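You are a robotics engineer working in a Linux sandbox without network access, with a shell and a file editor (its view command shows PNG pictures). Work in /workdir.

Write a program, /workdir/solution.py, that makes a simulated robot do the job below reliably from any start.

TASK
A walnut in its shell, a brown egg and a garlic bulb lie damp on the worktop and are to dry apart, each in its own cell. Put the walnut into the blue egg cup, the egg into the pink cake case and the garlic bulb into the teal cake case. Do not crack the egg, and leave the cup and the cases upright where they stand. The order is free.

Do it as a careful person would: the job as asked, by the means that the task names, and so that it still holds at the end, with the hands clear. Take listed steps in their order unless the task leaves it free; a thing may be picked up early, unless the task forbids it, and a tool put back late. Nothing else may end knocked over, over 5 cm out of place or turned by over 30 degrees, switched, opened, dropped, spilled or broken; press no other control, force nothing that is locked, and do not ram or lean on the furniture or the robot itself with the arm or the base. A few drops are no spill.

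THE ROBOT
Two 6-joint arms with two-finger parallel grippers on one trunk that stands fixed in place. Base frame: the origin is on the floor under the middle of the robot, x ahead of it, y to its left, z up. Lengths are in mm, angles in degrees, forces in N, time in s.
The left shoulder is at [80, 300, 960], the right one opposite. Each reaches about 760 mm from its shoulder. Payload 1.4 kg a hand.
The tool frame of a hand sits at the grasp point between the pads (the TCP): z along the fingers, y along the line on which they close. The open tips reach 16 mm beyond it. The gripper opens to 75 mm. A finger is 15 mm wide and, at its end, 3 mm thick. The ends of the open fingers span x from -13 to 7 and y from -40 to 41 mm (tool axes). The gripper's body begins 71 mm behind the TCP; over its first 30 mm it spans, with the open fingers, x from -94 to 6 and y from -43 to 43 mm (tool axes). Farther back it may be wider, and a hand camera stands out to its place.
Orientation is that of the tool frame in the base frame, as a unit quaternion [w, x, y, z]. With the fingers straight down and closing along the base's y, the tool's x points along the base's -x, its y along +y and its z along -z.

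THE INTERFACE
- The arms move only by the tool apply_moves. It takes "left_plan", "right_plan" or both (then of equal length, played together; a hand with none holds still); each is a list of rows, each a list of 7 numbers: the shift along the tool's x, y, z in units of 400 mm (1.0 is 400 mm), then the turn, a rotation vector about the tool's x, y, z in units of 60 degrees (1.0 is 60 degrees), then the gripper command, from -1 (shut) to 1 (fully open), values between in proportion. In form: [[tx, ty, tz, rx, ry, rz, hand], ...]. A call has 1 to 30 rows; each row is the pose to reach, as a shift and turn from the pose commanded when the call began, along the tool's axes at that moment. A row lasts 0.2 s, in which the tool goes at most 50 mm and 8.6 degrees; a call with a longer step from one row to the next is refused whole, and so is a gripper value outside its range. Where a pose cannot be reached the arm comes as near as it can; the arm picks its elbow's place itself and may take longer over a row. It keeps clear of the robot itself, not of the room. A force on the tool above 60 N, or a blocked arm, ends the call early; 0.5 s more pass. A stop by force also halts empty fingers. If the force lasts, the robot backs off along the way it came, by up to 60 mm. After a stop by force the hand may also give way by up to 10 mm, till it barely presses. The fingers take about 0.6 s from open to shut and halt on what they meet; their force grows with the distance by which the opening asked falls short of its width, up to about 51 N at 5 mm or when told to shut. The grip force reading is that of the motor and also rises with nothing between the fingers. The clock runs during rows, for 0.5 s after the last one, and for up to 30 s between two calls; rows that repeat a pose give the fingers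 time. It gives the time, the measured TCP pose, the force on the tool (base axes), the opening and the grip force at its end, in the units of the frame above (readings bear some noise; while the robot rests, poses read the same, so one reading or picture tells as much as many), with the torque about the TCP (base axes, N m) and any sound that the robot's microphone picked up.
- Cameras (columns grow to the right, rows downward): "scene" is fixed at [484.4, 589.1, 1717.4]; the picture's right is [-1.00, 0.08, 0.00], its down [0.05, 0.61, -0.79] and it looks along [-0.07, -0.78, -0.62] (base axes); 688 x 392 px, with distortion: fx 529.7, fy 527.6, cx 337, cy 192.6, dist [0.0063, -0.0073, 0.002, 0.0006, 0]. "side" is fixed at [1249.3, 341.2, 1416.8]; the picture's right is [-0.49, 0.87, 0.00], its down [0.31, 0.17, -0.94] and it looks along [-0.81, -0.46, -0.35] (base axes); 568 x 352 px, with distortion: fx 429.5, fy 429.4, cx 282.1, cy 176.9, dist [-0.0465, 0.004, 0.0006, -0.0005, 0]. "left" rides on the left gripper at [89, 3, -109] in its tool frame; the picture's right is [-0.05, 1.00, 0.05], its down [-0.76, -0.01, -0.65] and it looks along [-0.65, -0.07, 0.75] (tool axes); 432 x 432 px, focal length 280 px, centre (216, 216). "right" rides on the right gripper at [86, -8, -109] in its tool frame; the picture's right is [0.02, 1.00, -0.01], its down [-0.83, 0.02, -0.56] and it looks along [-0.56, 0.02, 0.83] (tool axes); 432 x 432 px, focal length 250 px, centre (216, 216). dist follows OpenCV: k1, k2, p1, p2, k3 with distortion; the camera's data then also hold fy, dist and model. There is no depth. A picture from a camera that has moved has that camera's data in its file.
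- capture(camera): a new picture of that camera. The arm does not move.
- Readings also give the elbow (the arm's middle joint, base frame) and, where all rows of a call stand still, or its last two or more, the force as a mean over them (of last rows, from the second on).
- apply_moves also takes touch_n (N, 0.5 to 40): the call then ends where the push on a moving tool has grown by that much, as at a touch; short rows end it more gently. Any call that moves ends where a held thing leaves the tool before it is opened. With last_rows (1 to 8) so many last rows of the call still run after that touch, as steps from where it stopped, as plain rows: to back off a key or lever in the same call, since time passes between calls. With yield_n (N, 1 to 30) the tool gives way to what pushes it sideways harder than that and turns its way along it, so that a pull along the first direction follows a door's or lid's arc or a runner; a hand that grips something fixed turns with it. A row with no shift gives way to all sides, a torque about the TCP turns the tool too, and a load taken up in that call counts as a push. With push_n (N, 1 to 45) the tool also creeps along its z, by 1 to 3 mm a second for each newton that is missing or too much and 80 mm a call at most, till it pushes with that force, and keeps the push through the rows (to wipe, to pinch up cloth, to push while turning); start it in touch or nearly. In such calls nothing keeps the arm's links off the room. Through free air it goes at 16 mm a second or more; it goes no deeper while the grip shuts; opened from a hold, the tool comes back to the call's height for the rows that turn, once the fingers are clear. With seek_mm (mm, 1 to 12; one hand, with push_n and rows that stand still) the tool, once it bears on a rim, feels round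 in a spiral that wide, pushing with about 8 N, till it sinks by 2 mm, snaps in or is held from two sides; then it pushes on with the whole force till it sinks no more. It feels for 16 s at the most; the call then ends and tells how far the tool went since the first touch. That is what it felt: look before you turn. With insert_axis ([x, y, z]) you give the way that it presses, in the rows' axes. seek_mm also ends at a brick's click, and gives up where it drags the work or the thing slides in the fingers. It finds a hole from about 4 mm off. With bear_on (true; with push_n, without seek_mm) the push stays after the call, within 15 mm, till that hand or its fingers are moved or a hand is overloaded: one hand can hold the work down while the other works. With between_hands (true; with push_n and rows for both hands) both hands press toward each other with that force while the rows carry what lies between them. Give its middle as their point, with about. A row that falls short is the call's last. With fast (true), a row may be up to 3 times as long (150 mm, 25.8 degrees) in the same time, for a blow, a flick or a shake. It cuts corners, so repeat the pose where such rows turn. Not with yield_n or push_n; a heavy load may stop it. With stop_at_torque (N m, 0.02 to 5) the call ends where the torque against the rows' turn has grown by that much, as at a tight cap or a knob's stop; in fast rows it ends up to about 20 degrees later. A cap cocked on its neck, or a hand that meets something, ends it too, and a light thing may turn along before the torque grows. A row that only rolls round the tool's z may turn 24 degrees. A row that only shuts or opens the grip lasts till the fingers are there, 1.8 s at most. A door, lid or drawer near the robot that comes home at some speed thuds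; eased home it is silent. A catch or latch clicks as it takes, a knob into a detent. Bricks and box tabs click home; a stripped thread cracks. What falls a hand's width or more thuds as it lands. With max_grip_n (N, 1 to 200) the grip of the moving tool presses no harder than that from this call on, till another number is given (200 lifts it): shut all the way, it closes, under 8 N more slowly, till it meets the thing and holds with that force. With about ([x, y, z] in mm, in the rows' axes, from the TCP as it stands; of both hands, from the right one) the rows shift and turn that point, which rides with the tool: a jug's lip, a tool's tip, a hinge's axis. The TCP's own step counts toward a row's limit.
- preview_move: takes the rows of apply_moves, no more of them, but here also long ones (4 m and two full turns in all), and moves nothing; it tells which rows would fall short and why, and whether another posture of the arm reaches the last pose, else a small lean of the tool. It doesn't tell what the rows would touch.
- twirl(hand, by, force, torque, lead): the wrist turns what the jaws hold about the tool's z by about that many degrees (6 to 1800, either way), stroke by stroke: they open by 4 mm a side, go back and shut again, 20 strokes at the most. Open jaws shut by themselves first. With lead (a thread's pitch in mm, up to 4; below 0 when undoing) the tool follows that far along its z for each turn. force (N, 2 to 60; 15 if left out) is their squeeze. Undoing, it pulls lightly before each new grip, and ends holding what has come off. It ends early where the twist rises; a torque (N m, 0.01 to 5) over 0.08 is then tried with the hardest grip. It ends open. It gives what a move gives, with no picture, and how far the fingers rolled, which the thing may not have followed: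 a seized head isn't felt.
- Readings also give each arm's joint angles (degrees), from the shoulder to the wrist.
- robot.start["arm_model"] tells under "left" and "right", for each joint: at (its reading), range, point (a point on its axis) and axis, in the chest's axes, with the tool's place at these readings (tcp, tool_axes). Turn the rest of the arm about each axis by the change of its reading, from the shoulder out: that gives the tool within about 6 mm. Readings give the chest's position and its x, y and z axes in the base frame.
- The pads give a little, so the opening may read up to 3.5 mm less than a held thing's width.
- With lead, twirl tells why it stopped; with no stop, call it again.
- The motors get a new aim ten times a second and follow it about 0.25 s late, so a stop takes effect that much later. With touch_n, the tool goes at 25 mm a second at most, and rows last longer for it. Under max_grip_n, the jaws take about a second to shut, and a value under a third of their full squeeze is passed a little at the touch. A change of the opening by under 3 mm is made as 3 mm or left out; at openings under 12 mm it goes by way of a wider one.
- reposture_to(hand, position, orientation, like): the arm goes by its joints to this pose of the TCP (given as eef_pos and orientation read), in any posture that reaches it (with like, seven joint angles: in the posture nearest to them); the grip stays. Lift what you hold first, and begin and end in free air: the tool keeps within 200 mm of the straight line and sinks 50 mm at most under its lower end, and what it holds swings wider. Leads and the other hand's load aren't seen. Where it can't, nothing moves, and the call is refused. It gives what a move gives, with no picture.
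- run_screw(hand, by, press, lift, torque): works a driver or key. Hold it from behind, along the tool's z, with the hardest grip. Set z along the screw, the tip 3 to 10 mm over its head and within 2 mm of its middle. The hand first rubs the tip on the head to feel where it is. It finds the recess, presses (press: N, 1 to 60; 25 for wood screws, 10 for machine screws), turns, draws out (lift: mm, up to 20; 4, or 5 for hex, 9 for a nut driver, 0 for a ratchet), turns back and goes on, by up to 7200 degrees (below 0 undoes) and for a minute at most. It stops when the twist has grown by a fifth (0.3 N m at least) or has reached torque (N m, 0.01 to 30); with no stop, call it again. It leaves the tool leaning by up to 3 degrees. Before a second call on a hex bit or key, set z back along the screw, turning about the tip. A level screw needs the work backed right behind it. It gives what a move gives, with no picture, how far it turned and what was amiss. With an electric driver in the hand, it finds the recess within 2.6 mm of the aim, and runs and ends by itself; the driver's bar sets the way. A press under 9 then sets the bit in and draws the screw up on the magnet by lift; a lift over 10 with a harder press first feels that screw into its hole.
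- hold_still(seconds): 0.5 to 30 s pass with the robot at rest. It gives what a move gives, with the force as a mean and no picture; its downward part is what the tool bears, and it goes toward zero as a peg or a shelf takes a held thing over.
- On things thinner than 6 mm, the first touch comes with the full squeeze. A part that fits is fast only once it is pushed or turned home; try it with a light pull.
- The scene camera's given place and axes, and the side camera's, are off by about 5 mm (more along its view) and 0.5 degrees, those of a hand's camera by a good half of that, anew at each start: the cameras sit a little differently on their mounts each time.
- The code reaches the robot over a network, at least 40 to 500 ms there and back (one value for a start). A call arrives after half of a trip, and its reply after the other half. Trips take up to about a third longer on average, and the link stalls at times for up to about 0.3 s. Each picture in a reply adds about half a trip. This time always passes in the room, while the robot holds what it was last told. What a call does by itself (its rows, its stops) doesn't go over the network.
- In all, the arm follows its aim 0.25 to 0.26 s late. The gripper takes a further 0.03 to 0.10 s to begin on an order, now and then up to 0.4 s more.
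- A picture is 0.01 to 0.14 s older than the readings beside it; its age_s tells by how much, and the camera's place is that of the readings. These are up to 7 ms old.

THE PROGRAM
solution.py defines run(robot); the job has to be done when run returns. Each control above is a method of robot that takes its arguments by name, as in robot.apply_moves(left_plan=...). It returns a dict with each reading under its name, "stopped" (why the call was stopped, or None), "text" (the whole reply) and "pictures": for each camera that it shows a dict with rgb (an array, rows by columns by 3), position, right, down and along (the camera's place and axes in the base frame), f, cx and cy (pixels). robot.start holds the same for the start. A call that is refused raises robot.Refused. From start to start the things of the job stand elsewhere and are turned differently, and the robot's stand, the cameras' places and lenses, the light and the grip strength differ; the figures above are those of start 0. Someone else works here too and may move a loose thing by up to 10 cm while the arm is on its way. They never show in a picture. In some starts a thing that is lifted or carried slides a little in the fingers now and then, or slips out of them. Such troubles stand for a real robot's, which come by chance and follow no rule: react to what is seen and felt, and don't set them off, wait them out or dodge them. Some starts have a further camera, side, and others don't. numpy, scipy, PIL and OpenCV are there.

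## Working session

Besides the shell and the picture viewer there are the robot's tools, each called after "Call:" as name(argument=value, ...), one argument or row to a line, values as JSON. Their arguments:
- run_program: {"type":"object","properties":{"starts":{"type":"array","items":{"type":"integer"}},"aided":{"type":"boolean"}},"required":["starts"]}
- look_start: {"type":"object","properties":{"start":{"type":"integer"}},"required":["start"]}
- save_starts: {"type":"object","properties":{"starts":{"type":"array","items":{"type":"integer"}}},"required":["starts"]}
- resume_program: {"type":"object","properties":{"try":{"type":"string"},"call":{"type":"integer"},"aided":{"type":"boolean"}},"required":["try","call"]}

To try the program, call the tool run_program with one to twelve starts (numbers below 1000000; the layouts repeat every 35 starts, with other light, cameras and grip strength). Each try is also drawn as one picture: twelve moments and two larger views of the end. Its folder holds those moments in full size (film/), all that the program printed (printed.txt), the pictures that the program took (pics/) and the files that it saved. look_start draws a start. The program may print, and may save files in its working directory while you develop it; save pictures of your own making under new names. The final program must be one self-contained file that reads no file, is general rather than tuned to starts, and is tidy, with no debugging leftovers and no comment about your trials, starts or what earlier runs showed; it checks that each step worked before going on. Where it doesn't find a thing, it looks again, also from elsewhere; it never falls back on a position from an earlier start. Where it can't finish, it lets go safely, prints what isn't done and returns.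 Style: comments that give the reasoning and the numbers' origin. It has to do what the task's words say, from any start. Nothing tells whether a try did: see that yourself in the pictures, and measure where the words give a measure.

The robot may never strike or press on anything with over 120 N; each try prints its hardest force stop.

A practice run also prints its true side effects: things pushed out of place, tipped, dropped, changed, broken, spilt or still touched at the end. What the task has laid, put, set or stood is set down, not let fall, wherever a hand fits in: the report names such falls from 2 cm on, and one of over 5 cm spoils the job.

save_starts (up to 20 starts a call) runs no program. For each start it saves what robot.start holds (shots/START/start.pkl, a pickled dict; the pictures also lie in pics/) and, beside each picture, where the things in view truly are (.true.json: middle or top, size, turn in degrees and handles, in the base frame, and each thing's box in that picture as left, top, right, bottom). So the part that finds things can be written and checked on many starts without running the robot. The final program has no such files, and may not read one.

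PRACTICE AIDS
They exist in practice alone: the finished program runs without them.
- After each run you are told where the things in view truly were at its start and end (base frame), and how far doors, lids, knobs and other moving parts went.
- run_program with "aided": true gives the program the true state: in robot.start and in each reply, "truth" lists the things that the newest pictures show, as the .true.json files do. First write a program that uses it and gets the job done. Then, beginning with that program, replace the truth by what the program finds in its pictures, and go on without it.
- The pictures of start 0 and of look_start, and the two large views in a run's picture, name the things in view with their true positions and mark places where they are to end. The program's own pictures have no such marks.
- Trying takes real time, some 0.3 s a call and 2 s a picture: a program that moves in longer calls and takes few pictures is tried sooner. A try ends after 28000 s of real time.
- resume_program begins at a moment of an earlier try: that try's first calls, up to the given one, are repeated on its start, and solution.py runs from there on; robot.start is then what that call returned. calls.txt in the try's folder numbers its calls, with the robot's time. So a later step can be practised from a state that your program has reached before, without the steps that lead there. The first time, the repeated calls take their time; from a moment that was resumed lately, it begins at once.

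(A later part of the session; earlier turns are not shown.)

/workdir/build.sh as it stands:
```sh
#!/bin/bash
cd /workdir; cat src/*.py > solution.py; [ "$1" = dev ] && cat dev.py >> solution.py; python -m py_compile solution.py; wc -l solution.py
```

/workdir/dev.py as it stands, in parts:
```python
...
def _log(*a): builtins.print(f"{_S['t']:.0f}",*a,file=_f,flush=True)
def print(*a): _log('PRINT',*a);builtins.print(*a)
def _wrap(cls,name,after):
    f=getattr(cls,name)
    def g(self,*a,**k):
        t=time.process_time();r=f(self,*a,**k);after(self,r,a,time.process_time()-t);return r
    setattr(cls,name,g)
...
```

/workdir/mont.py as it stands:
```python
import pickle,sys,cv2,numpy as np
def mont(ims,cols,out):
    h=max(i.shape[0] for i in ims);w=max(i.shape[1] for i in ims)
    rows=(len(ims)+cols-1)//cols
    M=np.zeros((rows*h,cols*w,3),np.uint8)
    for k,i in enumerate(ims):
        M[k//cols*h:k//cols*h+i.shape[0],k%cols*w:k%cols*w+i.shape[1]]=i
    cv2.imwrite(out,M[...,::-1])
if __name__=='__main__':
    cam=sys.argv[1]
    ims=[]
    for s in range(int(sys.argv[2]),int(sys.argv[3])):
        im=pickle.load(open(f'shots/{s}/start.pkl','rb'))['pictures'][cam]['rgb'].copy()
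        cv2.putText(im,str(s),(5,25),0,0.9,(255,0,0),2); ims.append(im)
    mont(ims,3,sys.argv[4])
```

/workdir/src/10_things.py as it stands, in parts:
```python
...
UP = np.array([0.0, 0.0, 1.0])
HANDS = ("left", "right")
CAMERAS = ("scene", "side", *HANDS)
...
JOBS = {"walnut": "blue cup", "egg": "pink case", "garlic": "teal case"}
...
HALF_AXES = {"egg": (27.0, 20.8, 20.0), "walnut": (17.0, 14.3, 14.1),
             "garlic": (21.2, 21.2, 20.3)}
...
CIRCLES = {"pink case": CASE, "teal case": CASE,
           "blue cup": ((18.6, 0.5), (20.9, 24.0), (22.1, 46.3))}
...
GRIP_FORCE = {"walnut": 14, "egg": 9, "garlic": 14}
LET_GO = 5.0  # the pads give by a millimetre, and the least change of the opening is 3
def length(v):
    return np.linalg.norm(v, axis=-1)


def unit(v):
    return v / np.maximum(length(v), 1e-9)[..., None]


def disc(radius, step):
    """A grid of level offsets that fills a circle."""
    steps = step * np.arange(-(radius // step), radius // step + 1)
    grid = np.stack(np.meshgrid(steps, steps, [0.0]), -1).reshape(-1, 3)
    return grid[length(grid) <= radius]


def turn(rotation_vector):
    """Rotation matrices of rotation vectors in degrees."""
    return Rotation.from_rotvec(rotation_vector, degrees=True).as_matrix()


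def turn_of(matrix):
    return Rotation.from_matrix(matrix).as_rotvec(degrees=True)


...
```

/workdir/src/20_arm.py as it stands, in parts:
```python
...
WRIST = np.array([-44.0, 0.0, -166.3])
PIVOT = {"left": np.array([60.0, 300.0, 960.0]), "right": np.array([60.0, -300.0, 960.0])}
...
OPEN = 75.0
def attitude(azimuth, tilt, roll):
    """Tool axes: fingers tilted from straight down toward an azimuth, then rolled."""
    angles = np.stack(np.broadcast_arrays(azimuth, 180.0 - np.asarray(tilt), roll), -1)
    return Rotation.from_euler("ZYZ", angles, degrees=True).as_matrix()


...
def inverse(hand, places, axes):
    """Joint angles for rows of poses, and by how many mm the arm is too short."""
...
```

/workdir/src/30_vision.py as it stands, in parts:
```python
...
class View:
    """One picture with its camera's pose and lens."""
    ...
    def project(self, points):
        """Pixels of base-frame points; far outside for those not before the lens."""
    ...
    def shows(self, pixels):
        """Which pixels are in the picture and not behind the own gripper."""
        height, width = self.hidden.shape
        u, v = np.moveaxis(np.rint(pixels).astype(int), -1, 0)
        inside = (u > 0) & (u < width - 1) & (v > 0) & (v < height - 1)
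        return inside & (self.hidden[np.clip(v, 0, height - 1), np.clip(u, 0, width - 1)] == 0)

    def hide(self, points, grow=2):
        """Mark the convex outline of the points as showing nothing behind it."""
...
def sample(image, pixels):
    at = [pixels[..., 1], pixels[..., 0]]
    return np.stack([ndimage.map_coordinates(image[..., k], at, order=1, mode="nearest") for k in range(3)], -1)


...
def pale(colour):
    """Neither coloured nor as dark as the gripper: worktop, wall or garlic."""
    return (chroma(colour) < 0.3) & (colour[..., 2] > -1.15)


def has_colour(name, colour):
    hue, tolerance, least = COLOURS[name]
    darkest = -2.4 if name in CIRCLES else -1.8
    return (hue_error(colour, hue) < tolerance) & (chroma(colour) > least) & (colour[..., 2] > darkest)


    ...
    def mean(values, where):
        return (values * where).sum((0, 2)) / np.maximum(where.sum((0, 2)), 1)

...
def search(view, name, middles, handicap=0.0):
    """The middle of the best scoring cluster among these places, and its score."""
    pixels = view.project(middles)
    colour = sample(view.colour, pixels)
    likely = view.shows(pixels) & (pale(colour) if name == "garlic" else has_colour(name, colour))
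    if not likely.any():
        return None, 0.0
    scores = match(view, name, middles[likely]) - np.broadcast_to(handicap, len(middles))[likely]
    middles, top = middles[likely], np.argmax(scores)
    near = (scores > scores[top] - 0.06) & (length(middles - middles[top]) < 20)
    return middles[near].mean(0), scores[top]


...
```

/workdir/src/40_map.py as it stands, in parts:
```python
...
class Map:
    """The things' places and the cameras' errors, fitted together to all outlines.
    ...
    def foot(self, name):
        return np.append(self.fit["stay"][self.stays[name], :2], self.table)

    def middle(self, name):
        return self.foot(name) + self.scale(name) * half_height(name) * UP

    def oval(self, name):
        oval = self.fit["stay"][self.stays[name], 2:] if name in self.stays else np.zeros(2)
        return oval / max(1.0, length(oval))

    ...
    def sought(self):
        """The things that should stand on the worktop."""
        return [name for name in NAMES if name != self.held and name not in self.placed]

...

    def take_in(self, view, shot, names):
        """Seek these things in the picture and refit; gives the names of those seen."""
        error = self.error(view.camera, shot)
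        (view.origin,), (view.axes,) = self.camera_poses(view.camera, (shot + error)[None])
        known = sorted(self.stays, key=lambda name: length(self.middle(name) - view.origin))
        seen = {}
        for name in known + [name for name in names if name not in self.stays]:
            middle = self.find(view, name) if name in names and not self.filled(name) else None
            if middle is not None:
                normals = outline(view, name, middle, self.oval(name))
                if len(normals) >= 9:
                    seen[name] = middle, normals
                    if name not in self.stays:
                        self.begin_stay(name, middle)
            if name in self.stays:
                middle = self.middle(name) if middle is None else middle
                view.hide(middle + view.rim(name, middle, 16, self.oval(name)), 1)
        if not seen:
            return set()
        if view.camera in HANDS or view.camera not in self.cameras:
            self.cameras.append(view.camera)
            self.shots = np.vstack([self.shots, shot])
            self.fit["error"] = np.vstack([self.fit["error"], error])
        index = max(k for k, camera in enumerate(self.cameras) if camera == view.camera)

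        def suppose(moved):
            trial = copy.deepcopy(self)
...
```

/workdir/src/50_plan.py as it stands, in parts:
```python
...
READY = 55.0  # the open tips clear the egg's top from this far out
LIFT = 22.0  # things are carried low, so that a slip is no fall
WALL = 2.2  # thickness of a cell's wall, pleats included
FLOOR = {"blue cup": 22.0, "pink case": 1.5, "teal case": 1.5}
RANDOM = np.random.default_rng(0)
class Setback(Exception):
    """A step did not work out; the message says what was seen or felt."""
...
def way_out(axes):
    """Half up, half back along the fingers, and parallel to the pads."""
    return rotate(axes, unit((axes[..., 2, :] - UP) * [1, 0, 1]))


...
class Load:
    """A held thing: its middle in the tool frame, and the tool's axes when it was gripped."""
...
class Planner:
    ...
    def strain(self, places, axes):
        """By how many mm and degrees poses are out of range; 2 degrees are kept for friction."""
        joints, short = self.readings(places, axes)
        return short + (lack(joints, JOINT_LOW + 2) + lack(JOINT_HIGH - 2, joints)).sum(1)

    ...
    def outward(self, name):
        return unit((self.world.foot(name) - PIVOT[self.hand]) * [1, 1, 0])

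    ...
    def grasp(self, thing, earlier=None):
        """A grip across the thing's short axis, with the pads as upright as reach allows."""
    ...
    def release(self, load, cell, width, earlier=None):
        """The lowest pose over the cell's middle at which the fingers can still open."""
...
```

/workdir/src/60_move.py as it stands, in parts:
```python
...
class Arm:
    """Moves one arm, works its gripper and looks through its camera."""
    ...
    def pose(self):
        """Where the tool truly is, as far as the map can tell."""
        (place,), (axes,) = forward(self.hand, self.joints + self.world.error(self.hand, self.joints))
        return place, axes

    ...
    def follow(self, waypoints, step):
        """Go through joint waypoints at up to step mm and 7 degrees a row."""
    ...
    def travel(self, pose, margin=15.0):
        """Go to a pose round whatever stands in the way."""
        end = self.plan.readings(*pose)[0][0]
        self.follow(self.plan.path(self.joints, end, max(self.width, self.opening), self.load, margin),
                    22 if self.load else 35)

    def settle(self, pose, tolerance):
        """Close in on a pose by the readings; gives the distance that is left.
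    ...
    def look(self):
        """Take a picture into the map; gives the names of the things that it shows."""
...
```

```bash
cd /workdir && cat src/60_move.py src/70_job.py dev.py
```

```text
# -------------------------------------------------------------------- moving

class Arm:
    """Moves one arm, works its gripper and looks through its camera."""

    def __init__(self, robot, world, hand):
        self.robot, self.world, self.hand = robot, world, hand
        self.plan = Planner(world, hand)
        self.note(robot.start)
        self.command, self.home_swing = self.joints, self.joints[0]
        self.opening, self.load = OPEN, None
        view = View(hand, robot.start["pictures"][hand])
        (place,), (axes,) = forward(hand, self.joints)
        self.given_mount = world.mounts[hand] = (view.origin - place) @ axes, axes.T @ view.axes
        self.mount_errors = []

    def note(self, reply):
        axes = Rotation.from_quat(np.roll(reply[self.hand + "_orientation"], -1)).as_matrix()
        self.joints = inverse(self.hand, np.array(reply[self.hand + "_eef_pos"]), axes)[0][0]
        self.width = reply[self.hand + "_gripper_width"]

    def pose(self):
        """Where the tool truly is, as far as the map can tell."""
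        (place,), (axes,) = forward(self.hand, self.joints + self.world.error(self.hand, self.joints))
        return place, axes

    def play(self, path, **options):
        """Command these joint angles, one set to a row."""
        for first in range(0, len(path), 30):
            part = np.clip(path[first:first + 30], JOINT_LOW, JOINT_HIGH)
            places, axes = forward(self.hand, np.vstack([self.command, part]))
            rows = np.c_[(places[1:] - places[0]) @ axes[0] / 400, turn_of(axes[0].T @ axes[1:]) / 60,
                         np.full(len(part), 2 * self.opening / OPEN - 1)]
            reply = self.robot.apply_moves(**{self.hand + "_plan": rows.tolist()}, **options)
            self.note(reply)
            self.command = self.joints if reply["stopped"] else part[-1]
            if reply["stopped"]:
                raise Setback(f"the {self.hand} arm stopped: {reply['stopped']}")

    def follow(self, waypoints, step):
        """Go through joint waypoints at up to step mm and 7 degrees a row."""
        corners = np.vstack([self.command, waypoints])
        fine = np.vstack([corners[:1], *(np.linspace(a, b, 21)[1:] for a, b in zip(corners, corners[1:]))])
        places, axes = forward(self.hand, fine)
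        turns = turn_of(axes[1:] @ axes[:-1].transpose(0, 2, 1))
        clock = np.r_[0, np.cumsum(np.maximum(length(np.diff(places, axis=0)) / step, length(turns) / 7))]
        ticks = np.linspace(0, clock[-1], int(clock[-1]) + 2)[1:]
        self.play(np.transpose([np.interp(ticks, clock, angles) for angles in fine.T]))

    def travel(self, pose, margin=15.0):
        """Go to a pose round whatever stands in the way."""
        end = self.plan.readings(*pose)[0][0]
        self.follow(self.plan.path(self.joints, end, max(self.width, self.opening), self.load, margin),
                    22 if self.load else 35)

    def settle(self, pose, tolerance):
        """Close in on a pose by the readings; gives the distance that is left.

        Friction leaves the tool up to 10 mm to either side of a command, so
        each step covers only 70 % of the way. The command stays within 2.5
        degrees a joint of the goal, which presses with a few newtons at most.
        """
        end = self.plan.readings(*pose)[0][0]
        for _ in range(7):
            if length(self.pose()[0] - pose[0]) < tolerance and np.abs(end - self.joints)[3:].max() < 3:
                break
            self.follow([np.clip(self.command + 0.7 * (end - self.joints), np.minimum(self.joints, end) - 2.5,
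                                 np.maximum(self.joints, end) + 2.5)], 14)
        return length(self.pose()[0] - pose[0])

    def set_fingers(self, opening, **options):
        self.opening = min(opening, OPEN)
        self.play([self.command], **options)

    def look(self):
        """Take a picture into the map; gives the names of the things that it shows."""
        world = self.world
        view = View(self.hand, self.robot.capture(camera=self.hand)["pictures"][self.hand])
        lens, lens_axes = self.given_mount
        axes = view.axes @ lens_axes.T
        place = view.origin - axes @ lens
        self.joints = inverse(self.hand, place, axes)[0][0]
        error = mount_error(view, place, axes, self.width) if self.width > OPEN - 1 else None
        if error is not None:
            self.mount_errors.append(error)
            world.mounts[self.hand] = lens + np.median(self.mount_errors, axis=0), lens_axes
        view.origin = place + axes @ world.mounts[self.hand][0]
        view.hide(place + np.array([(x, y, -64) for x in (-94, 9) for y in (-70, 70)]) @ axes.T)
        view.hide(place + np.array([(9, y, z) for z in (-64, -110) for y in (-70, 70)]) @ axes.T)
        if self.load:
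            self.find_load(view)
        for side in (-1, 1):
            sections = place + finger_corners(side, self.width) @ axes.T
            for k in range(len(sections) - 1):
                view.hide(sections[k:k + 2])
        self.view = view
        # Things farther than 380 mm are seen too flat to be of use.
        names = [name for name in world.sought() if name not in world.stays
                 or length(world.middle(name) - view.origin) < 380]
        return world.take_in(view, self.joints, names)

    def find_load(self, view):
        """Refit where the held thing sits between the pads, and mask it in the picture."""
        load, (lens, lens_axes) = self.load, self.world.mounts[self.hand]
        # Seen as if the hand still stood as at the grip, the thing lies level.
        view.origin, view.axes = load.axes @ lens, load.axes @ lens_axes
        middle, score = search_across(view, load.name, load.axes @ load.offset, 16)
        normals = outline(view, load.name, middle, load.oval) @ view.axes.T if score > 0.3 else []
        if len(normals) >= 5:
            reach = self.world.scale(load.name) * extent(load.name, normals, load.oval)
            misses = normals @ (load.axes @ load.offset - view.origin) + reach
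            slopes = normals @ load.axes * [1, 0, 1]
            # The damping leaves alone what the outline hardly tells: the distance.
            load.offset = load.offset - np.linalg.solve(slopes.T @ slopes + 0.5 * np.eye(3), slopes.T @ misses)
        middle = load.axes @ load.offset
        view.hide(middle + 1.1 * view.rim(load.name, middle, 16, load.oval))
        (view.origin,), (view.axes,) = self.world.camera_poses(self.hand, self.joints[None])


# ------------------------------------------------------------------- the job

class Job:
    def __init__(self, robot):
        self.robot, self.world = robot, Map()
        self.arms = [Arm(robot, self.world, hand) for hand in HANDS]
        self.fixed = [camera for camera in CAMERAS if camera in robot.start["pictures"] and camera not in HANDS]
        self.busy = None

    def survey(self, pictures=None):
        """Look through the fixed cameras."""
        for camera in self.fixed:
            view = View(camera, (pictures or self.robot.capture(camera=camera)["pictures"])[camera])
            self.world.take_in(view, np.r_[view.origin, turn_of(view.axes)], self.world.sought())

    def rise(self, arm):
        """Straight up first: the hands start below the worktop's edge, or in the sink."""
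        place, _ = arm.pose()
        place[2] = max(place[2], self.world.table + 110)
        axes = attitude(arm.home_swing, np.arange(0.0, 60.0, 2.0), 0.0)
        joints, _ = inverse(arm.hand, place, axes)
        arm.follow([joints[np.argmin(arm.plan.strain(place, axes))]], 35)

    def park(self, arm):
        place = PIVOT[arm.hand] + turn(arm.home_swing * UP) @ [235, 0, 75]
        arm.travel((place, attitude(arm.home_swing, 12.0, 0.0)), 30)

    def take(self, arm):
        """Only one arm is out at a time."""
        if self.busy not in (None, arm):
            self.park(self.busy)
        self.busy = arm
        return arm

    def inspect(self, arm, name):
        """See the thing with the hand camera."""
        for azimuth in (0, 25, -25):
            # Until this camera has seen something, the hand may be 35 mm lower than read.
            margin = 30 if arm.hand in self.world.cameras else 55
            arm.travel(arm.plan.look(name, margin, azimuth).pose(self.world), margin - 10)
            if name in arm.look():
                return
            self.survey()
        raise Setback(f"the {name} was not where it was expected")

    def pick(self, arm, thing):
        world = self.world
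        self.inspect(arm, thing)
        aim = arm.plan.grasp(thing)
        for _ in range(5):
            stay = world.stays[thing]
            arm.travel(aim.pose(world, READY))
            if thing not in arm.look():
                self.inspect(arm, thing)
            moved = world.stays[thing] != stay
            aim = arm.plan.grasp(thing, None if moved else aim)
            if not moved and length(turn_of(aim.axes @ arm.pose()[1].T)) < 12:
                break
        width = world.width(thing, aim.axes[:, 1])
        arm.opening = min(OPEN, width + 22)
        arm.settle(aim.pose(world, READY - 10), 0)
        for out in (22, 3):
            before = world.middle(thing)
            arm.settle(aim.pose(world, out), 0)
            arm.look()
            if length(world.middle(thing) - before) > 9:
                raise Setback(f"the {thing} moved as the hand came down")
        arm.settle(aim.pose(world))
        arm.set_fingers(0, max_grip_n=GRIP_FORCE[thing])
        if not 0.7 * width < arm.width < width + 10:
            raise Setback(f"the fingers shut to {arm.width:.0f} mm on the {thing}, not to {width:.0f}")
        place, axes = arm.pose()
        arm.load = Load(thing, (world.middle(thing) - place) @ axes * [1, 0, 1], axes, world.oval(thing))
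        lift = LIFT * UP - 10 * arm.plan.outward(thing)
        del world.stays[thing]
        world.held = thing
        arm.settle((place + lift, axes), 0)
        arm.look()

    def put(self, arm, cell):
        world, thing = self.world, arm.load.name
        aim = arm.plan.release(arm.load, cell, arm.width)
        arm.travel(aim.pose(world, READY - aim.choice[3]))
        arm.look()
        aim = arm.plan.release(arm.load, cell, arm.width, aim)
        arm.settle(aim.pose(world, max(12, 32 - aim.choice[3])), 1)
        arm.look()
        aim.offset = arm.load.offset
        arm.settle(aim.pose(world), 2)
        arm.load = world.held = None
        arm.set_fingers(arm.width + LET_GO)
        arm.settle(aim.pose(world, 35), 0)
        world.placed.add(thing)
        arm.opening = OPEN
        arm.travel(arm.plan.look(cell, 25).pose(world))
        arm.look()

    def distance(self, arm, name):
        return length((self.world.foot(name) - PIVOT[arm.hand])[:2])

    def transfer(self, thing):
        cell = JOBS[thing]
        arm = self.take(min(self.arms, key=lambda arm: max(self.distance(arm, name) for name in (thing, cell))))
        self.inspect(arm, cell)
        self.pick(arm, thing)
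        self.put(arm, cell)

    def recover(self):
        arm = self.busy
        arm.load = self.world.held = None
        arm.set_fingers(arm.width + 12)
        place, axes = arm.pose()
        arm.settle((place + READY * way_out(axes), axes), 0)
        arm.opening = OPEN
        self.take(None)
        self.survey()

    def work(self):
        self.survey(self.robot.start["pictures"])
        for arm in self.arms:
            self.rise(arm)
            self.park(arm)
        self.survey()
        for thing in sorted(JOBS, key=lambda name: min(self.distance(arm, name) for arm in self.arms)):
            for _ in range(2):
                try:
                    self.transfer(thing)
                    break
                except Setback as setback:
                    print(setback)
                    self.recover()
        self.take(None)


def run(robot):
    Job(robot).work()


# ---- dev instrumentation
import builtins,pickle,time,traceback,sys
np.set_printoptions(precision=1,suppress=True,linewidth=220)
_f=open('out.txt','w');_S={'t':0,'n':0,'truth':None,'log':[]}
_ORD=['walnut','blue cup','egg','pink case','garlic','teal case']
def _log(*a): builtins.print(f"{_S['t']:.0f}",*a,file=_f,flush=True)
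def print(*a): _log('PRINT',*a);builtins.print(*a)
def _wrap(cls,name,after):
    f=getattr(cls,name)
    def g(self,*a,**k):
        t=time.process_time();r=f(self,*a,**k);after(self,r,a,time.process_time()-t);return r
    setattr(cls,name,g)
def _pl(kind):
    def after(s,r,a,t):
        p=r.pose(s.world);P=(p[0][None],p[1][None])
        w=OPEN if kind=='look' else s.world.width(r.name,r.axes[:,1])+4 if kind=='grasp' else a[2]+LET_GO
        _log('PLAN',kind,r.name,s.hand,'r',round(length((s.world.foot(r.name)-PIVOT[s.hand])[:2])),r.choice,'slope',round(np.degrees(np.arcsin(r.axes[2,1]))),'w',round(w,1),'strain',s.strain(*P),'gaps',np.ravel(s.gaps(*P,w,ignore=r.name if kind=='grasp' else None)),'q',s.readings(*P)[0][0],f'{t:.1f}s')
    return after
for _k in('look','grasp','release'): _wrap(Planner,_k,_pl(_k))
_wrap(Planner,'path',lambda s,r,a,t:_log('  path',(r[:2]-a[0]-np.outer((.15,.85),a[1]-a[0]))[:,:4].ravel(),f'{t:.1f}s') if t>.1 else 0)
_wrap(Arm,'settle',lambda s,r,a,t:_log('  settle err',s.pose()[0]-a[0][0],'Fz',_S['r'][s.hand+'_ft_force'][2],_tr()))
_wrap(Arm,'set_fingers',lambda s,r,a,t:_log('  fingers',a,s.width,_S['r'][s.hand+'_gripper_force'],'tcp',s.pose()[0]-s.world.table*UP,_tr()))
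def _tr():
    o=[]
    for t in (_S['truth'] or [])[:6]:
        k=(t['name'],t.get('centre'))
        if k not in _S['t0'] and k[0] in('walnut','egg cup','egg','garlic','silicone cake case'):
            _S['t0'].append(k);o.append(f"{k[0][-4:]}@{k[1][0]:.0f},{k[1][1]:.0f},{k[1][2]-_S['z']:.0f}/{t.get('tilt')}")
    return ' '.join(o)
_o=outline
def outline(view,name,middle,oval):
    N=_o(view,name,middle,oval);c=unit((middle-view.origin)@view.axes)
    for n in N:
        t=unit(c-n*(n@c));w=np.cross(n,t)*.008
        view.__dict__.setdefault('marks',[]).append(view.project(view.origin+100*np.array([t-w,t+w])@view.axes.T))
    return N
def _took(m,seen,a,t):
    v=a[0];im=np.clip(v.rgb,0,255).astype(np.uint8).copy();_S['n']+=1
    cs,_=cv2.findContours(v.hidden,cv2.RETR_LIST,cv2.CHAIN_APPROX_SIMPLE);cv2.drawContours(im,cs,-1,(0,160,255),1)
    for k in getattr(v,'marks',[]): cv2.line(im,*[tuple(np.rint(x*16).astype(int)) for x in k],(255,0,0),1,cv2.LINE_AA,4)
    cv2.putText(im,f"{_S['n']} t{_S['t']:.0f}",(4,22),0,.7,(255,0,0),2);cv2.imwrite(f"v{_S['n']:03d}.jpg",im[...,::-1])
    new=[NAMES[i] for i in m.kinds[_S.get('k',0):]];_S['k']=len(m.kinds)
    _log('VIEW',_S['n'],v.camera,''.join(n[0] if n in seen else '.' for n in _ORD),'table',round(m.table,1),m.fit['error'][-1] if len(m.shots) else '',{n:m.foot(n)[:2] for n in new if n in m.stays} or '',_tr())
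_wrap(Map,'take_in',_took)
_wrap(Arm,'find_load',lambda s,r,a,t:_log('  load',s.load.offset,s.width))
class _R:
    def __init__(s,r): s.r=r;s.start=r.start;s.Refused=r.Refused;_S['z']=r.start['truth'][0]['foot_top_z'][0] if 'truth' in r.start else 0;_S['t0']=[(t['name'],t.get('centre')) for t in r.start.get('truth',[])]
    def __getattr__(s,k):
        def f(**kw):
            r=getattr(s.r,k)(**kw)
            if 'time' in r: _S['t']=r['time'];_S['r']=r
            _S['truth']=r.get('truth');_S['log'].append((k,kw,{a:b for a,b in r.items() if a!='truth'}))
            for l in r['text'].split('\n'):
                if any(w in l for w in('reach','sound','hear','stop','thud')): _log('  !!',l[:200])
            return r
        return f
_run=run
def run(robot):
    try: _run(_R(robot))
    except Exception: print(traceback.format_exc()[-600:])
    _log('END');pickle.dump((robot.start,_S['log']),open('log.pkl','wb'))
```

```bash
cd /workdir && ls runs && cat lib.py t_plan.py vs.py && cat shots/0/pics/*scene*.true.json | head -c 2500; ls shots/0 shots/0/pics
```

```text
003_start0
004_start0
004_start35
004_start70
005_start0
005_start17
005_start23
005_start32
005_start35
005_start8
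006_start0
006_start8
007_start0
008_start28
import glob,os,pickle,json,time,sys
exec(''.join(open(f).read() for f in sorted(glob.glob('/workdir/src/*.py'))))
from kin import quat
from mont import mont
np.set_printoptions(precision=1,suppress=True,linewidth=200)
ORD=['walnut','blue cup','egg','pink case','garlic','teal case']
def fixed(m,cam,pic):
    v=View(cam,pic);return m.take_in(v,np.r_[v.origin,turn_of(v.axes)],NAMES)
from lib import *
class Fake: pass
def setup(s):
    d=pickle.load(open(f'shots/{s}/start.pkl','rb'));T=json.load(open(f'shots/{s}/pics/000_scene.true.json'))['things'][:6]
    r=Fake();r.start=d;j=Job(r);m=j.world;m.fit['table'][0,0]=T[0]['foot_top_z'][0]-TABLE_GUESS
    for n,t in zip(ORD,T):
        m.begin_stay(n,t['centre']);y=np.radians(2*t['yaw']);m.fit['stay'][-1,2:]=np.cos(y),np.sin(y)
    return j,m
if __name__=='__main__':
  for s in map(int,sys.argv[1:]):
    j,m=setup(s)
    for th in sorted(JOBS,key=lambda n:min(j.distance(a,n) for a in j.arms)):
        c=JOBS[th];a=min(j.arms,key=lambda a:max(j.distance(a,n) for n in(th,c)));t0=time.time()
        def info(g,w,ig):
            p=g.pose(m);P=(p[0][None],p[1][None]);return f"{j.distance(a,g.name):.0f} {g.choice.round().astype(int)} sl {np.degrees(np.arcsin(g.axes[2,1])):.0f} st {a.plan.strain(*P)[0]:.0f} gap {np.ravel(a.plan.gaps(*P,w,ignore=ig)).round().astype(int)}"
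        g=a.plan.grasp(th);w=m.width(th,g.axes[:,1]);o=info(g,w+4,th);L=Load(th,g.offset,g.axes,m.oval(th));del m.stays[th]
        r=a.plan.release(L,c,w);print(s,th[:3],a.hand[0],o,f'w {w:.0f} |',info(r,w+LET_GO,None),f'{time.time()-t0:.1f}');m.placed.add(th)
import sys,glob,cv2
from mont import mont
d=sys.argv[1];ids=[]
for a in sys.argv[2:]:
    a=list(map(int,a.split('-')));ids+=list(range(a[0],a[-1]+1))
ims=[cv2.imread(f'runs/{d}/v{i:03d}.jpg') for i in ids];ims=[i[...,::-1] for i in ims if i is not None]
w=432 if len(ims)<=8 else 320
ims=[cv2.resize(i,(w,int(i.shape[0]*w/i.shape[1])),interpolation=cv2.INTER_AREA) for i in ims]
mont(ims,min(len(ims),4 if len(ims)<=8 else 5),'v/a.png')
{"time_s": 0.0, "things": [{"name": "walnut", "centre": [640.0, -82.0, 928.0], "size": [34.0, 28.0, 28.0], "yaw": -165.0, "tilt": 0, "foot_top_z": [914.0, 942.0], "box": [214, 295, 233, 311]}, {"name": "egg cup", "centre": [481.0, -35.0, 938.0], "size": [47.0, 47.0, 47.0], "yaw": -4.0, "tilt": 0, "foot_top_z": [914.0, 961.0], "box": [296, 294, 321, 329]}, {"name": "egg", "centre": [601.0, -220.0, 935.0], "size": [55.0, 42.0, 41.0], "yaw": 159.0, "tilt": 0, "foot_top_z": [914.0, 955.0], "box": [234, 237, 261, 257]}, {"name": "silicone cake case", "centre": [506.0, -311.0, 930.0], "size": [65.0, 65.0, 31.0], "yaw": 67.0, "tilt": 0, "foot_top_z": [914.0, 945.0], "box": [277, 204, 307, 229]}, {"name": "garlic", "centre": [570.0, -513.0, 934.0], "size": [43.0, 41.0, 39.0], "yaw": 40.0, "tilt": 0, "foot_top_z": [914.0, 954.0], "box": [256, 157, 274, 174]}, {"name": "silicone cake case", "centre": [669.0, -409.0, 930.0], "size": [65.0, 65.0, 31.0], "yaw": -39.0, "tilt": 0, "foot_top_z": [914.0, 945.0], "box": [208, 182, 236, 206]}, {"name": "dishwasher program dial", "centre": [308.0, -249.0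, 781.0], "handles": [[305.0, -249.0, 781.0]], "moves": "turns", "axis": [1.0, -0.07, 0.0], "pivot": [319.0, -250.0, 781.0], "now": 0.0, "shut_open": [0.0, 240.0], "box": [377, 269, 386, 286]}, {"name": "dishwasher power button", "centre": [324.0, -150.0, 775.0], "handles": [[322.0, -150.0, 775.0]], "moves": "slides", "axis": [1.0, -0.07, 0.0], "now": -0.0, "shut_open": [0.0, 2.0]}, {"name": "checked tea towel", "centre": [380.0, 116.0, 604.0], "corners": [[384.0, 13.0, 719.0], [398.0, 212.0, 704.0], [384.0, 222.0, 530.0], [366.0, 12.0, 714.0]], "top_z": 787.0, "own_corners": [[389.0, 212.0, 358.0], [380.0, 20.0, 350.0], [379.0, 11.0, 534.0], [394.0, 209.0, 532.0]], "lies_open": 0.04, "box": [360, 376, 374, 393]}, {"name": "right sink cupboard door", "centre": [459.0, 222.0, 505.0], "handles": [[461.0, 367.0, 837.0]], "moves": "turns", "axis": [0.0, 0.0, 1.0], "pivot": [432.0, -37.0, 166.0], "now": 0.0, "shut_open": [0.0, 80.0], "box": [349, 373, 370, 390]}, {"name": "dishwasher door", "centre": [348.0, -337.0, 472.0], "handles": [[267.0, -331.0, 689.0]], "moves": "turns", "axis": [-0.07, -1.0, 0.0], "pivot": [343.0, -337.0, 112.0], "now": -0.0, "shut_open": [0.0, 88.0], "box": [352, 237, 400, 393]}]}shots/0:
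pics
start.pkl

shots/0/pics:
000_left.json
000_left.png
000_left.true.json
000_right.json
000_right.png
000_right.true.json
000_scene.json
000_scene.png
000_scene.true.json
000_side.json
000_side.png
000_side.true.json
```

View /workdir/start0/pics/000_scene.png

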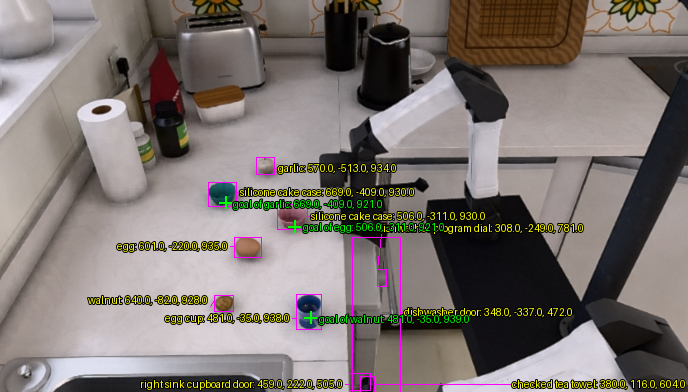

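```bash
cd /workdir && cp -r src old/src_ctx2 && python - <<'EOF'
import re
def sub(path, a, b):
    s=open(path).read(); assert s.count(a)==1,(path,a,s.count(a)); open(path,'w').write(s.replace(a,b))

# vision: filled-cell template
sub('src/30_vision.py','''def has_colour(name, colour):
    hue,''','''def has_colour(name, colour):
    if name == "garlic":
        return pale(colour)
    hue,''')
sub('src/30_vision.py','''    likely = view.shows(pixels) & (pale(colour) if name == "garlic" else has_colour(name, colour))''','''    likely = view.shows(pixels) & has_colour(name, colour)''')
sub('src/30_vision.py','''def outline(view,''','''def match_filled(view, thing, feet):
    """Score, up to 1, for the thing lying in its cell, and that upright at each of the feet.

    The thing's colour has to fill the middle of the cell's mouth, and the
    cell's colour has to run round the near half of the rim.
    """
    radius, top = CIRCLES[JOBS[thing]][-1]
    near = unit((view.origin - feet.mean(0)) * [1, 1, 0])
    rim = turn(np.linspace(-80, 80, 9)[:, None] * UP) @ near * (radius - 3) + (top - 4) * UP
    shares = []
    for name, points in (thing, disc(7, 3.0) + top * UP), (JOBS[thing], rim):
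        pixels = view.project(feet[:, None] + points)
        shown = view.shows(pixels)
        right = shown & has_colour(name, sample(view.colour, pixels))
        shares.append(right.sum(1) / np.maximum(shown.sum(1), 0.6 * len(points)))
    return np.minimum(*shares)


def outline(view,''')

sub('src/40_map.py','''    def take_in(self, view, shot, names):''','''    def shows_placed(self, view, thing):
        """Whether the picture shows the thing in its cell, within 12 mm of where that stood."""
        cell = JOBS[thing]
        return cell in self.stays and match_filled(view, thing, self.foot(cell) + disc(12, 2.0)).max() > 0.75

    def take_in(self, view, shot, names):''')

sub('src/50_plan.py','''WALL = 2.2  # thickness of a cell's wall, pleats included
FLOOR = {"blue cup": 22.0,''','''WALL = 4.5  # thickness of a cell's wall, pleats included
FLOOR = {"blue cup": 23.0,''')

sub('src/60_move.py','''        self.width = reply[self.hand + "_gripper_width"]''','''        self.width, self.elbow = reply[self.hand + "_gripper_width"], reply[self.hand + "_elbow"]''')
sub('src/60_move.py','''            reply = self.robot.apply_moves(**{self.hand + "_plan": rows.tolist()}, **options)
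''','''            try:
                reply = self.robot.apply_moves(**{self.hand + "_plan": rows.tolist()}, **options)
            except self.robot.Refused as refusal:
                raise Setback(f"a move was refused: {refusal}") from refusal
''')
sub('src/60_move.py','''    def set_fingers(self''','''    def back_off(self, distance):
        """Draw the hand out parallel to its pads, so that they brush nothing."""
        place, axes = self.pose()
        if self.settle((place + distance * way_out(axes), axes), 8) > distance / 2:
            raise Setback(f"the {self.hand} hand did not come away")

    def mask(self, view):
        """Mark this arm, as links 45 mm in radius, in a fixed camera's picture."""
        place, axes = self.pose()
        lens = place + axes @ self.given_mount[0]
        chain = np.array([PIVOT[self.hand], self.elbow, place + axes @ WRIST, place - 30 * axes[:, 2], lens])
        for link in zip(chain, chain[1:]):
            view.hide(np.array(link)[:, None] + 45 * np.vstack([np.eye(3), -np.eye(3)]))

    def set_fingers(self''')
EOF
cat > src/70_job.py <<'EOF'
# ------------------------------------------------------------------- the job

TRIES = 6  # setbacks with one thing before it is given up


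class Job:
    def __init__(self, robot):
        self.robot, self.world = robot, Map()
        self.arms = [Arm(robot, self.world, hand) for hand in HANDS]
        self.fixed = [camera for camera in CAMERAS if camera in robot.start["pictures"] and camera not in HANDS]
        self.busy = None

    def survey(self, pictures=None):
        """Look through the fixed cameras; gives the things that they show in their cells."""
        world, placed = self.world, set()
        for camera in self.fixed:
            view = View(camera, (pictures or self.robot.capture(camera=camera)["pictures"])[camera])
            for arm in self.arms:
                arm.mask(view)
            world.take_in(view, np.r_[view.origin, turn_of(view.axes)], world.sought())
            placed |= {thing for thing in JOBS if world.shows_placed(view, thing)}
        return placed

    def rise(self, arm):
        """Straight up first: the hands start below the worktop's edge, or in the sink."""
        place, _ = arm.pose()
        place[2] = max(place[2], self.world.table + 110)
        axes = attitude(arm.home_swing, np.arange(0.0, 60.0, 2.0), 0.0)
        joints, _ = inverse(arm.hand, place, axes)
        arm.follow([joints[np.argmin(arm.plan.strain(place, axes))]], 35)

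    def park(self, arm):
        place = PIVOT[arm.hand] + turn(arm.home_swing * UP) @ [235, 0, 75]
        arm.travel((place, attitude(arm.home_swing, 12.0, 0.0)), 30)

    def take(self, arm):
        """Only one arm is out at a time."""
        if self.busy not in (None, arm):
            self.park(self.busy)
        self.busy = arm
        return arm

    def seek(self, name):
        """Find a thing that the map lacks: by the fixed cameras, then by the hands' from high up."""
        if name not in self.world.stays:
            self.take(None)
            self.survey()
        for arm, swing in [(arm, swing) for arm in self.arms[::-1] for swing in (0, 30, -30)]:
            if name in self.world.stays:
                return
            place = PIVOT[arm.hand] + turn(swing * UP) @ [340, 0, 120]
            self.take(arm).travel((place, attitude(swing, 15.0, 0.0)), 30)
            arm.look()
        if name not in self.world.stays:
            raise Setback(f"the {name} is nowhere to be seen")

    def inspect(self, arm, name):
        """See the thing with the hand camera, or strike it off the map."""
        world = self.world
        for azimuth in (0, 25, -25):
            # Until this camera has seen something, the hand may be 35 mm lower than read.
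            margin = 30 if arm.hand in world.cameras else 55
            arm.travel(arm.plan.look(name, margin, azimuth).pose(world), margin - 10)
            if name in arm.look():
                return
            self.survey()
        world.refuted.append((name, world.middle(name)))
        del world.stays[name]
        raise Setback(f"the {name} was not where it was expected")

    def pick(self, arm, thing):
        world = self.world
        self.inspect(arm, thing)
        aim = arm.plan.grasp(thing)
        for _ in range(5):
            stay = world.stays[thing]
            arm.travel(aim.pose(world, READY))
            if thing not in arm.look():
                self.inspect(arm, thing)
            moved = world.stays[thing] != stay
            aim = arm.plan.grasp(thing, None if moved else aim)
            if not moved and length(turn_of(aim.axes @ arm.pose()[1].T)) < 12:
                break
        width = world.width(thing, aim.axes[:, 1])
        arm.opening = min(OPEN, width + 22)
        arm.settle(aim.pose(world, READY - 10), 8)
        for out in (22, 5):
            before = world.middle(thing)
            arm.settle(aim.pose(world, out), 5)
            arm.look()
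            if length(world.middle(thing) - before) > 9:
                raise Setback(f"the {thing} moved as the hand came down")
        arm.settle(aim.pose(world), 1.5)
        arm.set_fingers(0, max_grip_n=GRIP_FORCE[thing])
        if not 0.7 * width < arm.width < width + 10:
            raise Setback(f"the fingers shut to {arm.width:.0f} mm on the {thing}, not to {width:.0f}")
        place, axes = arm.pose()
        arm.load = Load(thing, (world.middle(thing) - place) @ axes * [1, 0, 1], axes, world.oval(thing))
        lift = LIFT * UP - 10 * arm.plan.outward(thing)
        del world.stays[thing]
        world.held = thing
        arm.settle((place + lift, axes), 7)
        arm.look()

    def put(self, arm, cell):
        world, thing = self.world, arm.load.name
        aim = arm.plan.release(arm.load, cell, arm.width)
        arm.travel(aim.pose(world, READY - aim.choice[3]))
        arm.look()
        aim = arm.plan.release(arm.load, cell, arm.width, aim)
        arm.settle(aim.pose(world, max(12, 32 - aim.choice[3])), 4)
        arm.look()
        aim.offset = arm.load.offset
        arm.settle(aim.pose(world), 1.5)
        arm.load = world.held = None
        arm.set_fingers(arm.width + LET_GO)
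        world.placed.add(thing)
        arm.back_off(50)
        self.confirm(arm, thing)

    def confirm(self, arm, thing):
        """See the thing in its cell with the hand camera, or count it as not placed."""
        world = self.world
        for azimuth in (None, 0, 30):
            if azimuth is not None:
                arm.travel(arm.plan.look(JOBS[thing], 30, azimuth).pose(world))
            arm.look()
            arm.opening = OPEN
            if world.shows_placed(arm.view, thing):
                return
        world.placed.remove(thing)
        raise Setback(f"the {thing} is not seen in the {JOBS[thing]}")

    def distance(self, arm, name):
        return length((self.world.foot(name) - PIVOT[arm.hand])[:2])

    def nearest_arm(self, *names):
        return min(self.arms, key=lambda arm: max(self.distance(arm, name) for name in names))

    def transfer(self, thing):
        cell = JOBS[thing]
        if not self.world.held:
            self.seek(cell)
            self.seek(thing)
            arm = self.take(self.nearest_arm(thing, cell))
            self.inspect(arm, cell)
            self.pick(arm, thing)
        self.put(self.busy, cell)

    def recover(self):
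        arm = self.busy
        if arm is None:
            return
        if arm.load:
            arm.set_fingers(0)
            if arm.width < HALF_AXES[arm.load.name][1]:
                arm.load = self.world.held = None
        elif arm.opening == 0:
            arm.set_fingers(arm.width + 12)
        arm.back_off(25 if arm.load else READY)
        if not arm.load:
            arm.opening = OPEN
            self.take(None)
            self.world.placed |= self.survey()

    def work(self):
        world = self.world
        self.survey(self.robot.start["pictures"])
        for arm in self.arms:
            self.rise(arm)
            self.park(arm)
        self.survey()
        setbacks = dict.fromkeys(JOBS, 0)

        def urgency(thing):
            reach = self.distance(self.nearest_arm(thing), thing) if thing in world.stays else np.inf
            return thing != world.held, setbacks[thing] // 2, reach

        while True:
            left = [thing for thing in JOBS if thing not in world.placed and setbacks[thing] < TRIES]
            try:
                if left:
                    thing = min(left, key=urgency)
                    self.transfer(thing)
                    continue
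                self.take(None)
                for thing in world.placed - self.survey():
                    self.confirm(self.take(self.nearest_arm(JOBS[thing])), thing)
                self.take(None)
                break
            except Setback as setback:
                print(setback)
                setbacks[thing] += 1
                self.recover()
        for thing in set(JOBS) - world.placed:
            print(f"Not done: the {thing} is not in the {JOBS[thing]}.")


def run(robot):
    Job(robot).work()
EOF
python - <<'EOF'
import os
os.chdir('/workdir')
def sub(path, a, b):
    s=open(path).read(); assert s.count(a)==1,(path,a,s.count(a)); open(path,'w').write(s.replace(a,b))
# things hide each other only while they are sought
sub('src/40_map.py','''        seen = {}
        for name in known''','''        seen, robot_mask = {}, view.hidden.copy()
        for name in known''')
sub('src/40_map.py','''        if not seen:
            return set()''','''        view.hidden = robot_mask
        if not seen:
            return set()''')
sub('dev.py','''_wrap(Arm,'find_load',''','''def _sp(m,r,a,t):
    if JOBS[a[1]] in m.stays:
        s=match_filled(a[0],a[1],m.foot(JOBS[a[1]])+disc(12,2.)).max()
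        if s>.3 or a[1] in m.placed: _log('  FILLED',a[0].camera,a[1],a[1] in m.placed,round(s,2))
_wrap(Map,'shows_placed',_sp)
_wrap(Arm,'find_load',''')
EOF
./build.sh dev
```

```text
1221 solution.py
```

Call:
run_program(
  starts=[0,1,2,5],
  aided=true,
)

```text
start 0: the program ran to its end; ended at 109 s after 108 calls; force stops 0; side effects: none; picture: runs/009_start0/film.png
truly, at the start (base frame, mm): walnut middle [640.0, -82.0, 928.0], turned -165.0 degrees; egg cup middle [481.0, -35.0, 938.0], turned -4.0 degrees; egg middle [601.0, -220.0, 935.0], turned 159.0 degrees; silicone cake case middle [506.0, -311.0, 930.0], turned 67.0 degrees; garlic middle [570.0, -513.0, 934.0], turned 40.0 degrees; silicone cake case middle [669.0, -409.0, 930.0], turned -39.0 degrees; dishwasher program dial middle [308.0, -249.0, 781.0], turned to 0.0 degrees (shut 0.0, open 240.0); dishwasher power button middle [324.0, -150.0, 775.0], slid to -0.0 (shut 0.0, open 2.0); checked tea towel middle [380.0, 116.0, 604.0], its own corners [[389.0, 212.0, 358.0], [380.0, 20.0, 350.0], [379.0, 11.0, 534.0], [394.0, 209.0, 532.0]], 4% lying open; right sink cupboard door middle [459.0, 222.0, 505.0], turned to 0.0 degrees (shut 0.0, open 80.0); dishwasher door middle [348.0, -337.0, 472.0], turned to -0.0 degrees (shut 0.0, open 88.0)
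truly, at the end (base frame, mm): walnut middle [480.0, -37.0, 951.0], turned -85.0 degrees; egg cup middle [480.0, -35.0, 938.0], turned -2.0 degrees; egg middle [505.0, -311.0, 942.0], turned -167.0 degrees; silicone cake case middle [508.0, -310.0, 930.0], turned 56.0 degrees; garlic middle [673.0, -411.0, 937.0], turned 64.0 degrees; silicone cake case middle [669.0, -410.0, 930.0], turned -45.0 degrees; dishwasher program dial middle [308.0, -249.0, 781.0], turned to 0.0 degrees (shut 0.0, open 240.0); dishwasher power button middle [324.0, -150.0, 775.0], slid to -0.0 (shut 0.0, open 2.0); dishwasher start button middle [298.0, -499.0, 775.0], slid to -0.0 (shut 0.0, open 2.0)
truly, parts that move: dishwasher program dial turns from 0 (shut) to 240 (open) degrees: 0 at the start, 0 to 0 on the way, 0 at the end; dishwasher power button slides from 0 (shut) to 2 (open) mm: -0 at the start, -0 to -0 on the way, -0 at the end; right sink cupboard door turns from 0 (shut) to 80 (open) degrees: 0 at the start, 0 to 0 on the way, 0 at the end; dishwasher door turns from 0 (shut) to 88 (open) degrees: -0 at the start, -0 to -0 on the way, -0 at the end; dishwasher start button slides from 0 (shut) to 2 (open) mm: -0 at the start, -0 to -0 on the way, -0 at the end

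start 1: the program ran to its end; ended at 164 s after 114 calls; force stops 0; side effects: none; picture: runs/009_start1/film.png
truly, at the start (base frame, mm): walnut middle [569.0, -223.0, 928.0], turned 37.0 degrees; egg cup middle [523.0, -120.0, 937.0], turned 52.0 degrees; egg middle [699.0, -250.0, 934.0], turned -54.0 degrees; silicone cake case middle [447.0, -221.0, 929.0], turned -178.0 degrees; garlic middle [529.0, -350.0, 933.0], turned 134.0 degrees; silicone cake case middle [545.0, -525.0, 929.0], turned 161.0 degrees; dishwasher program dial middle [278.0, -263.0, 781.0], turned to 0.0 degrees (shut 0.0, open 240.0); dishwasher power button middle [289.0, -163.0, 775.0], slid to -0.0 (shut 0.0, open 2.0); checked tea towel middle [330.0, 106.0, 604.0], its own corners [[334.0, 202.0, 358.0], [336.0, 10.0, 350.0], [335.0, 1.0, 534.0], [339.0, 199.0, 532.0]], 4% lying open; right sink cupboard door middle [403.0, 216.0, 505.0], turned to 0.0 degrees (shut 0.0, open 80.0); dishwasher door middle [323.0, -349.0, 472.0], turned to -0.0 degrees (shut 0.0, open 88.0)
truly, at the end (base frame, mm): walnut middle [524.0, -119.0, 949.0], turned 27.0 degrees; egg cup middle [524.0, -120.0, 937.0], turned 52.0 degrees; egg middle [447.0, -225.0, 941.0], turned 6.0 degrees; silicone cake case middle [445.0, -224.0, 929.0], turned -172.0 degrees; garlic middle [542.0, -525.0, 937.0], turned 101.0 degrees; silicone cake case middle [544.0, -526.0, 929.0], turned 163.0 degrees; dishwasher program dial middle [278.0, -263.0, 781.0], turned to 0.0 degrees (shut 0.0, open 240.0); dishwasher power button middle [289.0, -163.0, 775.0], slid to -0.0 (shut 0.0, open 2.0)
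truly, parts that move: dishwasher program dial turns from 0 (shut) to 240 (open) degrees: 0 at the start, 0 to 0 on the way, 0 at the end; dishwasher power button slides from 0 (shut) to 2 (open) mm: -0 at the start, -0 to -0 on the way, -0 at the end; right sink cupboard door turns from 0 (shut) to 80 (open) degrees: 0 at the start, 0 to 0 on the way, 0 at the end; dishwasher door turns from 0 (shut) to 88 (open) degrees: -0 at the start, -0 to -0 on the way, -0 at the end

start 2: the program ran to its end; ended at 119 s after 121 calls; force stops 0; side effects: none; picture: runs/009_start2/film.png
truly, at the start (base frame, mm): walnut middle [630.0, -57.0, 923.0], turned 133.0 degrees; egg cup middle [562.0, 90.0, 932.0], turned -149.0 degrees; egg middle [597.0, -162.0, 930.0], turned -159.0 degrees; silicone cake case middle [411.0, -131.0, 925.0], turned 107.0 degrees; garlic middle [542.0, -346.0, 929.0], turned -128.0 degrees; silicone cake case middle [670.0, -327.0, 925.0], turned 157.0 degrees; dishwasher start button middle [274.0, -357.0, 770.0], slid to -0.0 (shut 0.0, open 2.0); dishwasher program dial middle [255.0, -108.0, 776.0], turned to 0.0 degrees (shut 0.0, open 240.0); checked tea towel middle [260.0, 249.0, 599.0], its own corners [[240.0, 344.0, 353.0], [292.0, 159.0, 345.0], [291.0, 148.0, 529.0], [247.0, 341.0, 527.0]], 4% lying open; dishwasher door middle [305.0, -191.0, 467.0], turned to -0.0 degrees (shut 0.0, open 88.0); right sink cupboard door middle [304.0, 372.0, 500.0], turned to 10.6 degrees (shut 0.0, open 80.0)
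truly, at the end (base frame, mm): walnut middle [561.0, 90.0, 945.0], turned 165.0 degrees; egg cup middle [562.0, 90.0, 932.0], turned -149.0 degrees; egg middle [407.0, -131.0, 937.0], turned -155.0 degrees; silicone cake case middle [410.0, -131.0, 925.0], turned 116.0 degrees; garlic middle [667.0, -331.0, 932.0], turned -142.0 degrees; silicone cake case middle [669.0, -329.0, 925.0], turned 161.0 degrees; dishwasher program dial middle [255.0, -108.0, 776.0], turned to 0.0 degrees (shut 0.0, open 240.0); dishwasher power button middle [260.0, -7.0, 770.0], slid to -0.0 (shut 0.0, open 2.0); checked tea towel middle [260.0, 249.0, 599.0], its own corners [[240.0, 344.0, 353.0], [292.0, 159.0, 345.0], [291.0, 148.0, 529.0], [247.0, 341.0, 527.0]], 4% lying open
truly, parts that move: dishwasher start button slides from 0 (shut) to 2 (open) mm: -0 at the start, -0 to -0 on the way, -0 at the end; dishwasher program dial turns from 0 (shut) to 240 (open) degrees: 0 at the start, 0 to 0 on the way, 0 at the end; dishwasher door turns from 0 (shut) to 88 (open) degrees: -0 at the start, -0 to -0 on the way, -0 at the end; right sink cupboard door turns from 0 (shut) to 80 (open) degrees: 10.6 at the start, 10.6 to 10.6 on the way, 10.6 at the end; dishwasher power button slides from 0 (shut) to 2 (open) mm: -0 at the start, -0 to -0 on the way, -0 at the end
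the garlic moved as the hand came down

start 5: the program ran to its end; ended at 110 s after 109 calls; force stops 0; side effects: none; picture: runs/009_start5/film.png
truly, at the start (base frame, mm): walnut middle [611.0, -19.0, 923.0], turned 134.0 degrees; egg cup middle [444.0, 55.0, 932.0], turned 24.0 degrees; egg middle [702.0, -180.0, 930.0], turned 10.0 degrees; silicone cake case middle [475.0, -105.0, 925.0], turned 153.0 degrees; garlic middle [512.0, -378.0, 929.0], turned -10.0 degrees; silicone cake case middle [663.0, -341.0, 925.0], turned -161.0 degrees; dishwasher start button middle [258.0, -349.0, 771.0], slid to -0.0 (shut 0.0, open 2.0); kettle lid middle [172.0, -731.0, 1124.0], turned to -0.0 degrees (shut 0.0, open 82.0); kettle base middle [172.0, -728.0, 921.0], turned -105.0 degrees; kettle middle [164.0, -758.0, 1024.0], turned -105.0 degrees; dishwasher power button middle [275.0, 1.0, 771.0], slid to -0.0 (shut 0.0, open 2.0); checked tea towel middle [324.0, 268.0, 599.0], its own corners [[331.0, 365.0, 353.0], [326.0, 172.0, 346.0], [326.0, 163.0, 529.0], [336.0, 362.0, 527.0]], 4% lying open; dishwasher program dial middle [261.0, -98.0, 777.0], turned to 0.0 degrees (shut 0.0, open 240.0)
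truly, at the end (base frame, mm): walnut middle [443.0, 55.0, 944.0], turned 178.0 degrees; egg cup middle [444.0, 55.0, 932.0], turned 24.0 degrees; egg middle [475.0, -107.0, 940.0], turned 19.0 degrees; silicone cake case middle [475.0, -107.0, 925.0], turned 154.0 degrees; garlic middle [664.0, -342.0, 931.0], turned -11.0 degrees; silicone cake case middle [662.0, -340.0, 925.0], turned -162.0 degrees; dishwasher start button middle [258.0, -349.0, 771.0], slid to -0.0 (shut 0.0, open 2.0); kettle lid middle [172.0, -731.0, 1124.0], turned to -0.0 degrees (shut 0.0, open 82.0); kettle base middle [172.0, -728.0, 921.0], turned -105.0 degrees; kettle middle [164.0, -758.0, 1024.0], turned -105.0 degrees; dishwasher power button middle [275.0, 1.0, 771.0], slid to -0.0 (shut 0.0, open 2.0); dishwasher program dial middle [261.0, -98.0, 777.0], turned to 0.0 degrees (shut 0.0, open 240.0); checked tea towel middle [324.0, 268.0, 599.0], its own corners [[331.0, 365.0, 353.0], [326.0, 172.0, 346.0], [326.0, 163.0, 529.0], [336.0, 362.0, 527.0]], 4% lying open
truly, parts that move: dishwasher start button slides from 0 (shut) to 2 (open) mm: -0 at the start, -0 to -0 on the way, -0 at the end; kettle lid turns from 0 (shut) to 82 (open) degrees: -0 at the start, -0 to -0 on the way, -0 at the end; dishwasher power button slides from 0 (shut) to 2 (open) mm: -0 at the start, -0 to -0 on the way, -0 at the end; dishwasher program dial turns from 0 (shut) to 240 (open) degrees: 0 at the start, 0 to 0 on the way, 0 at the end
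```

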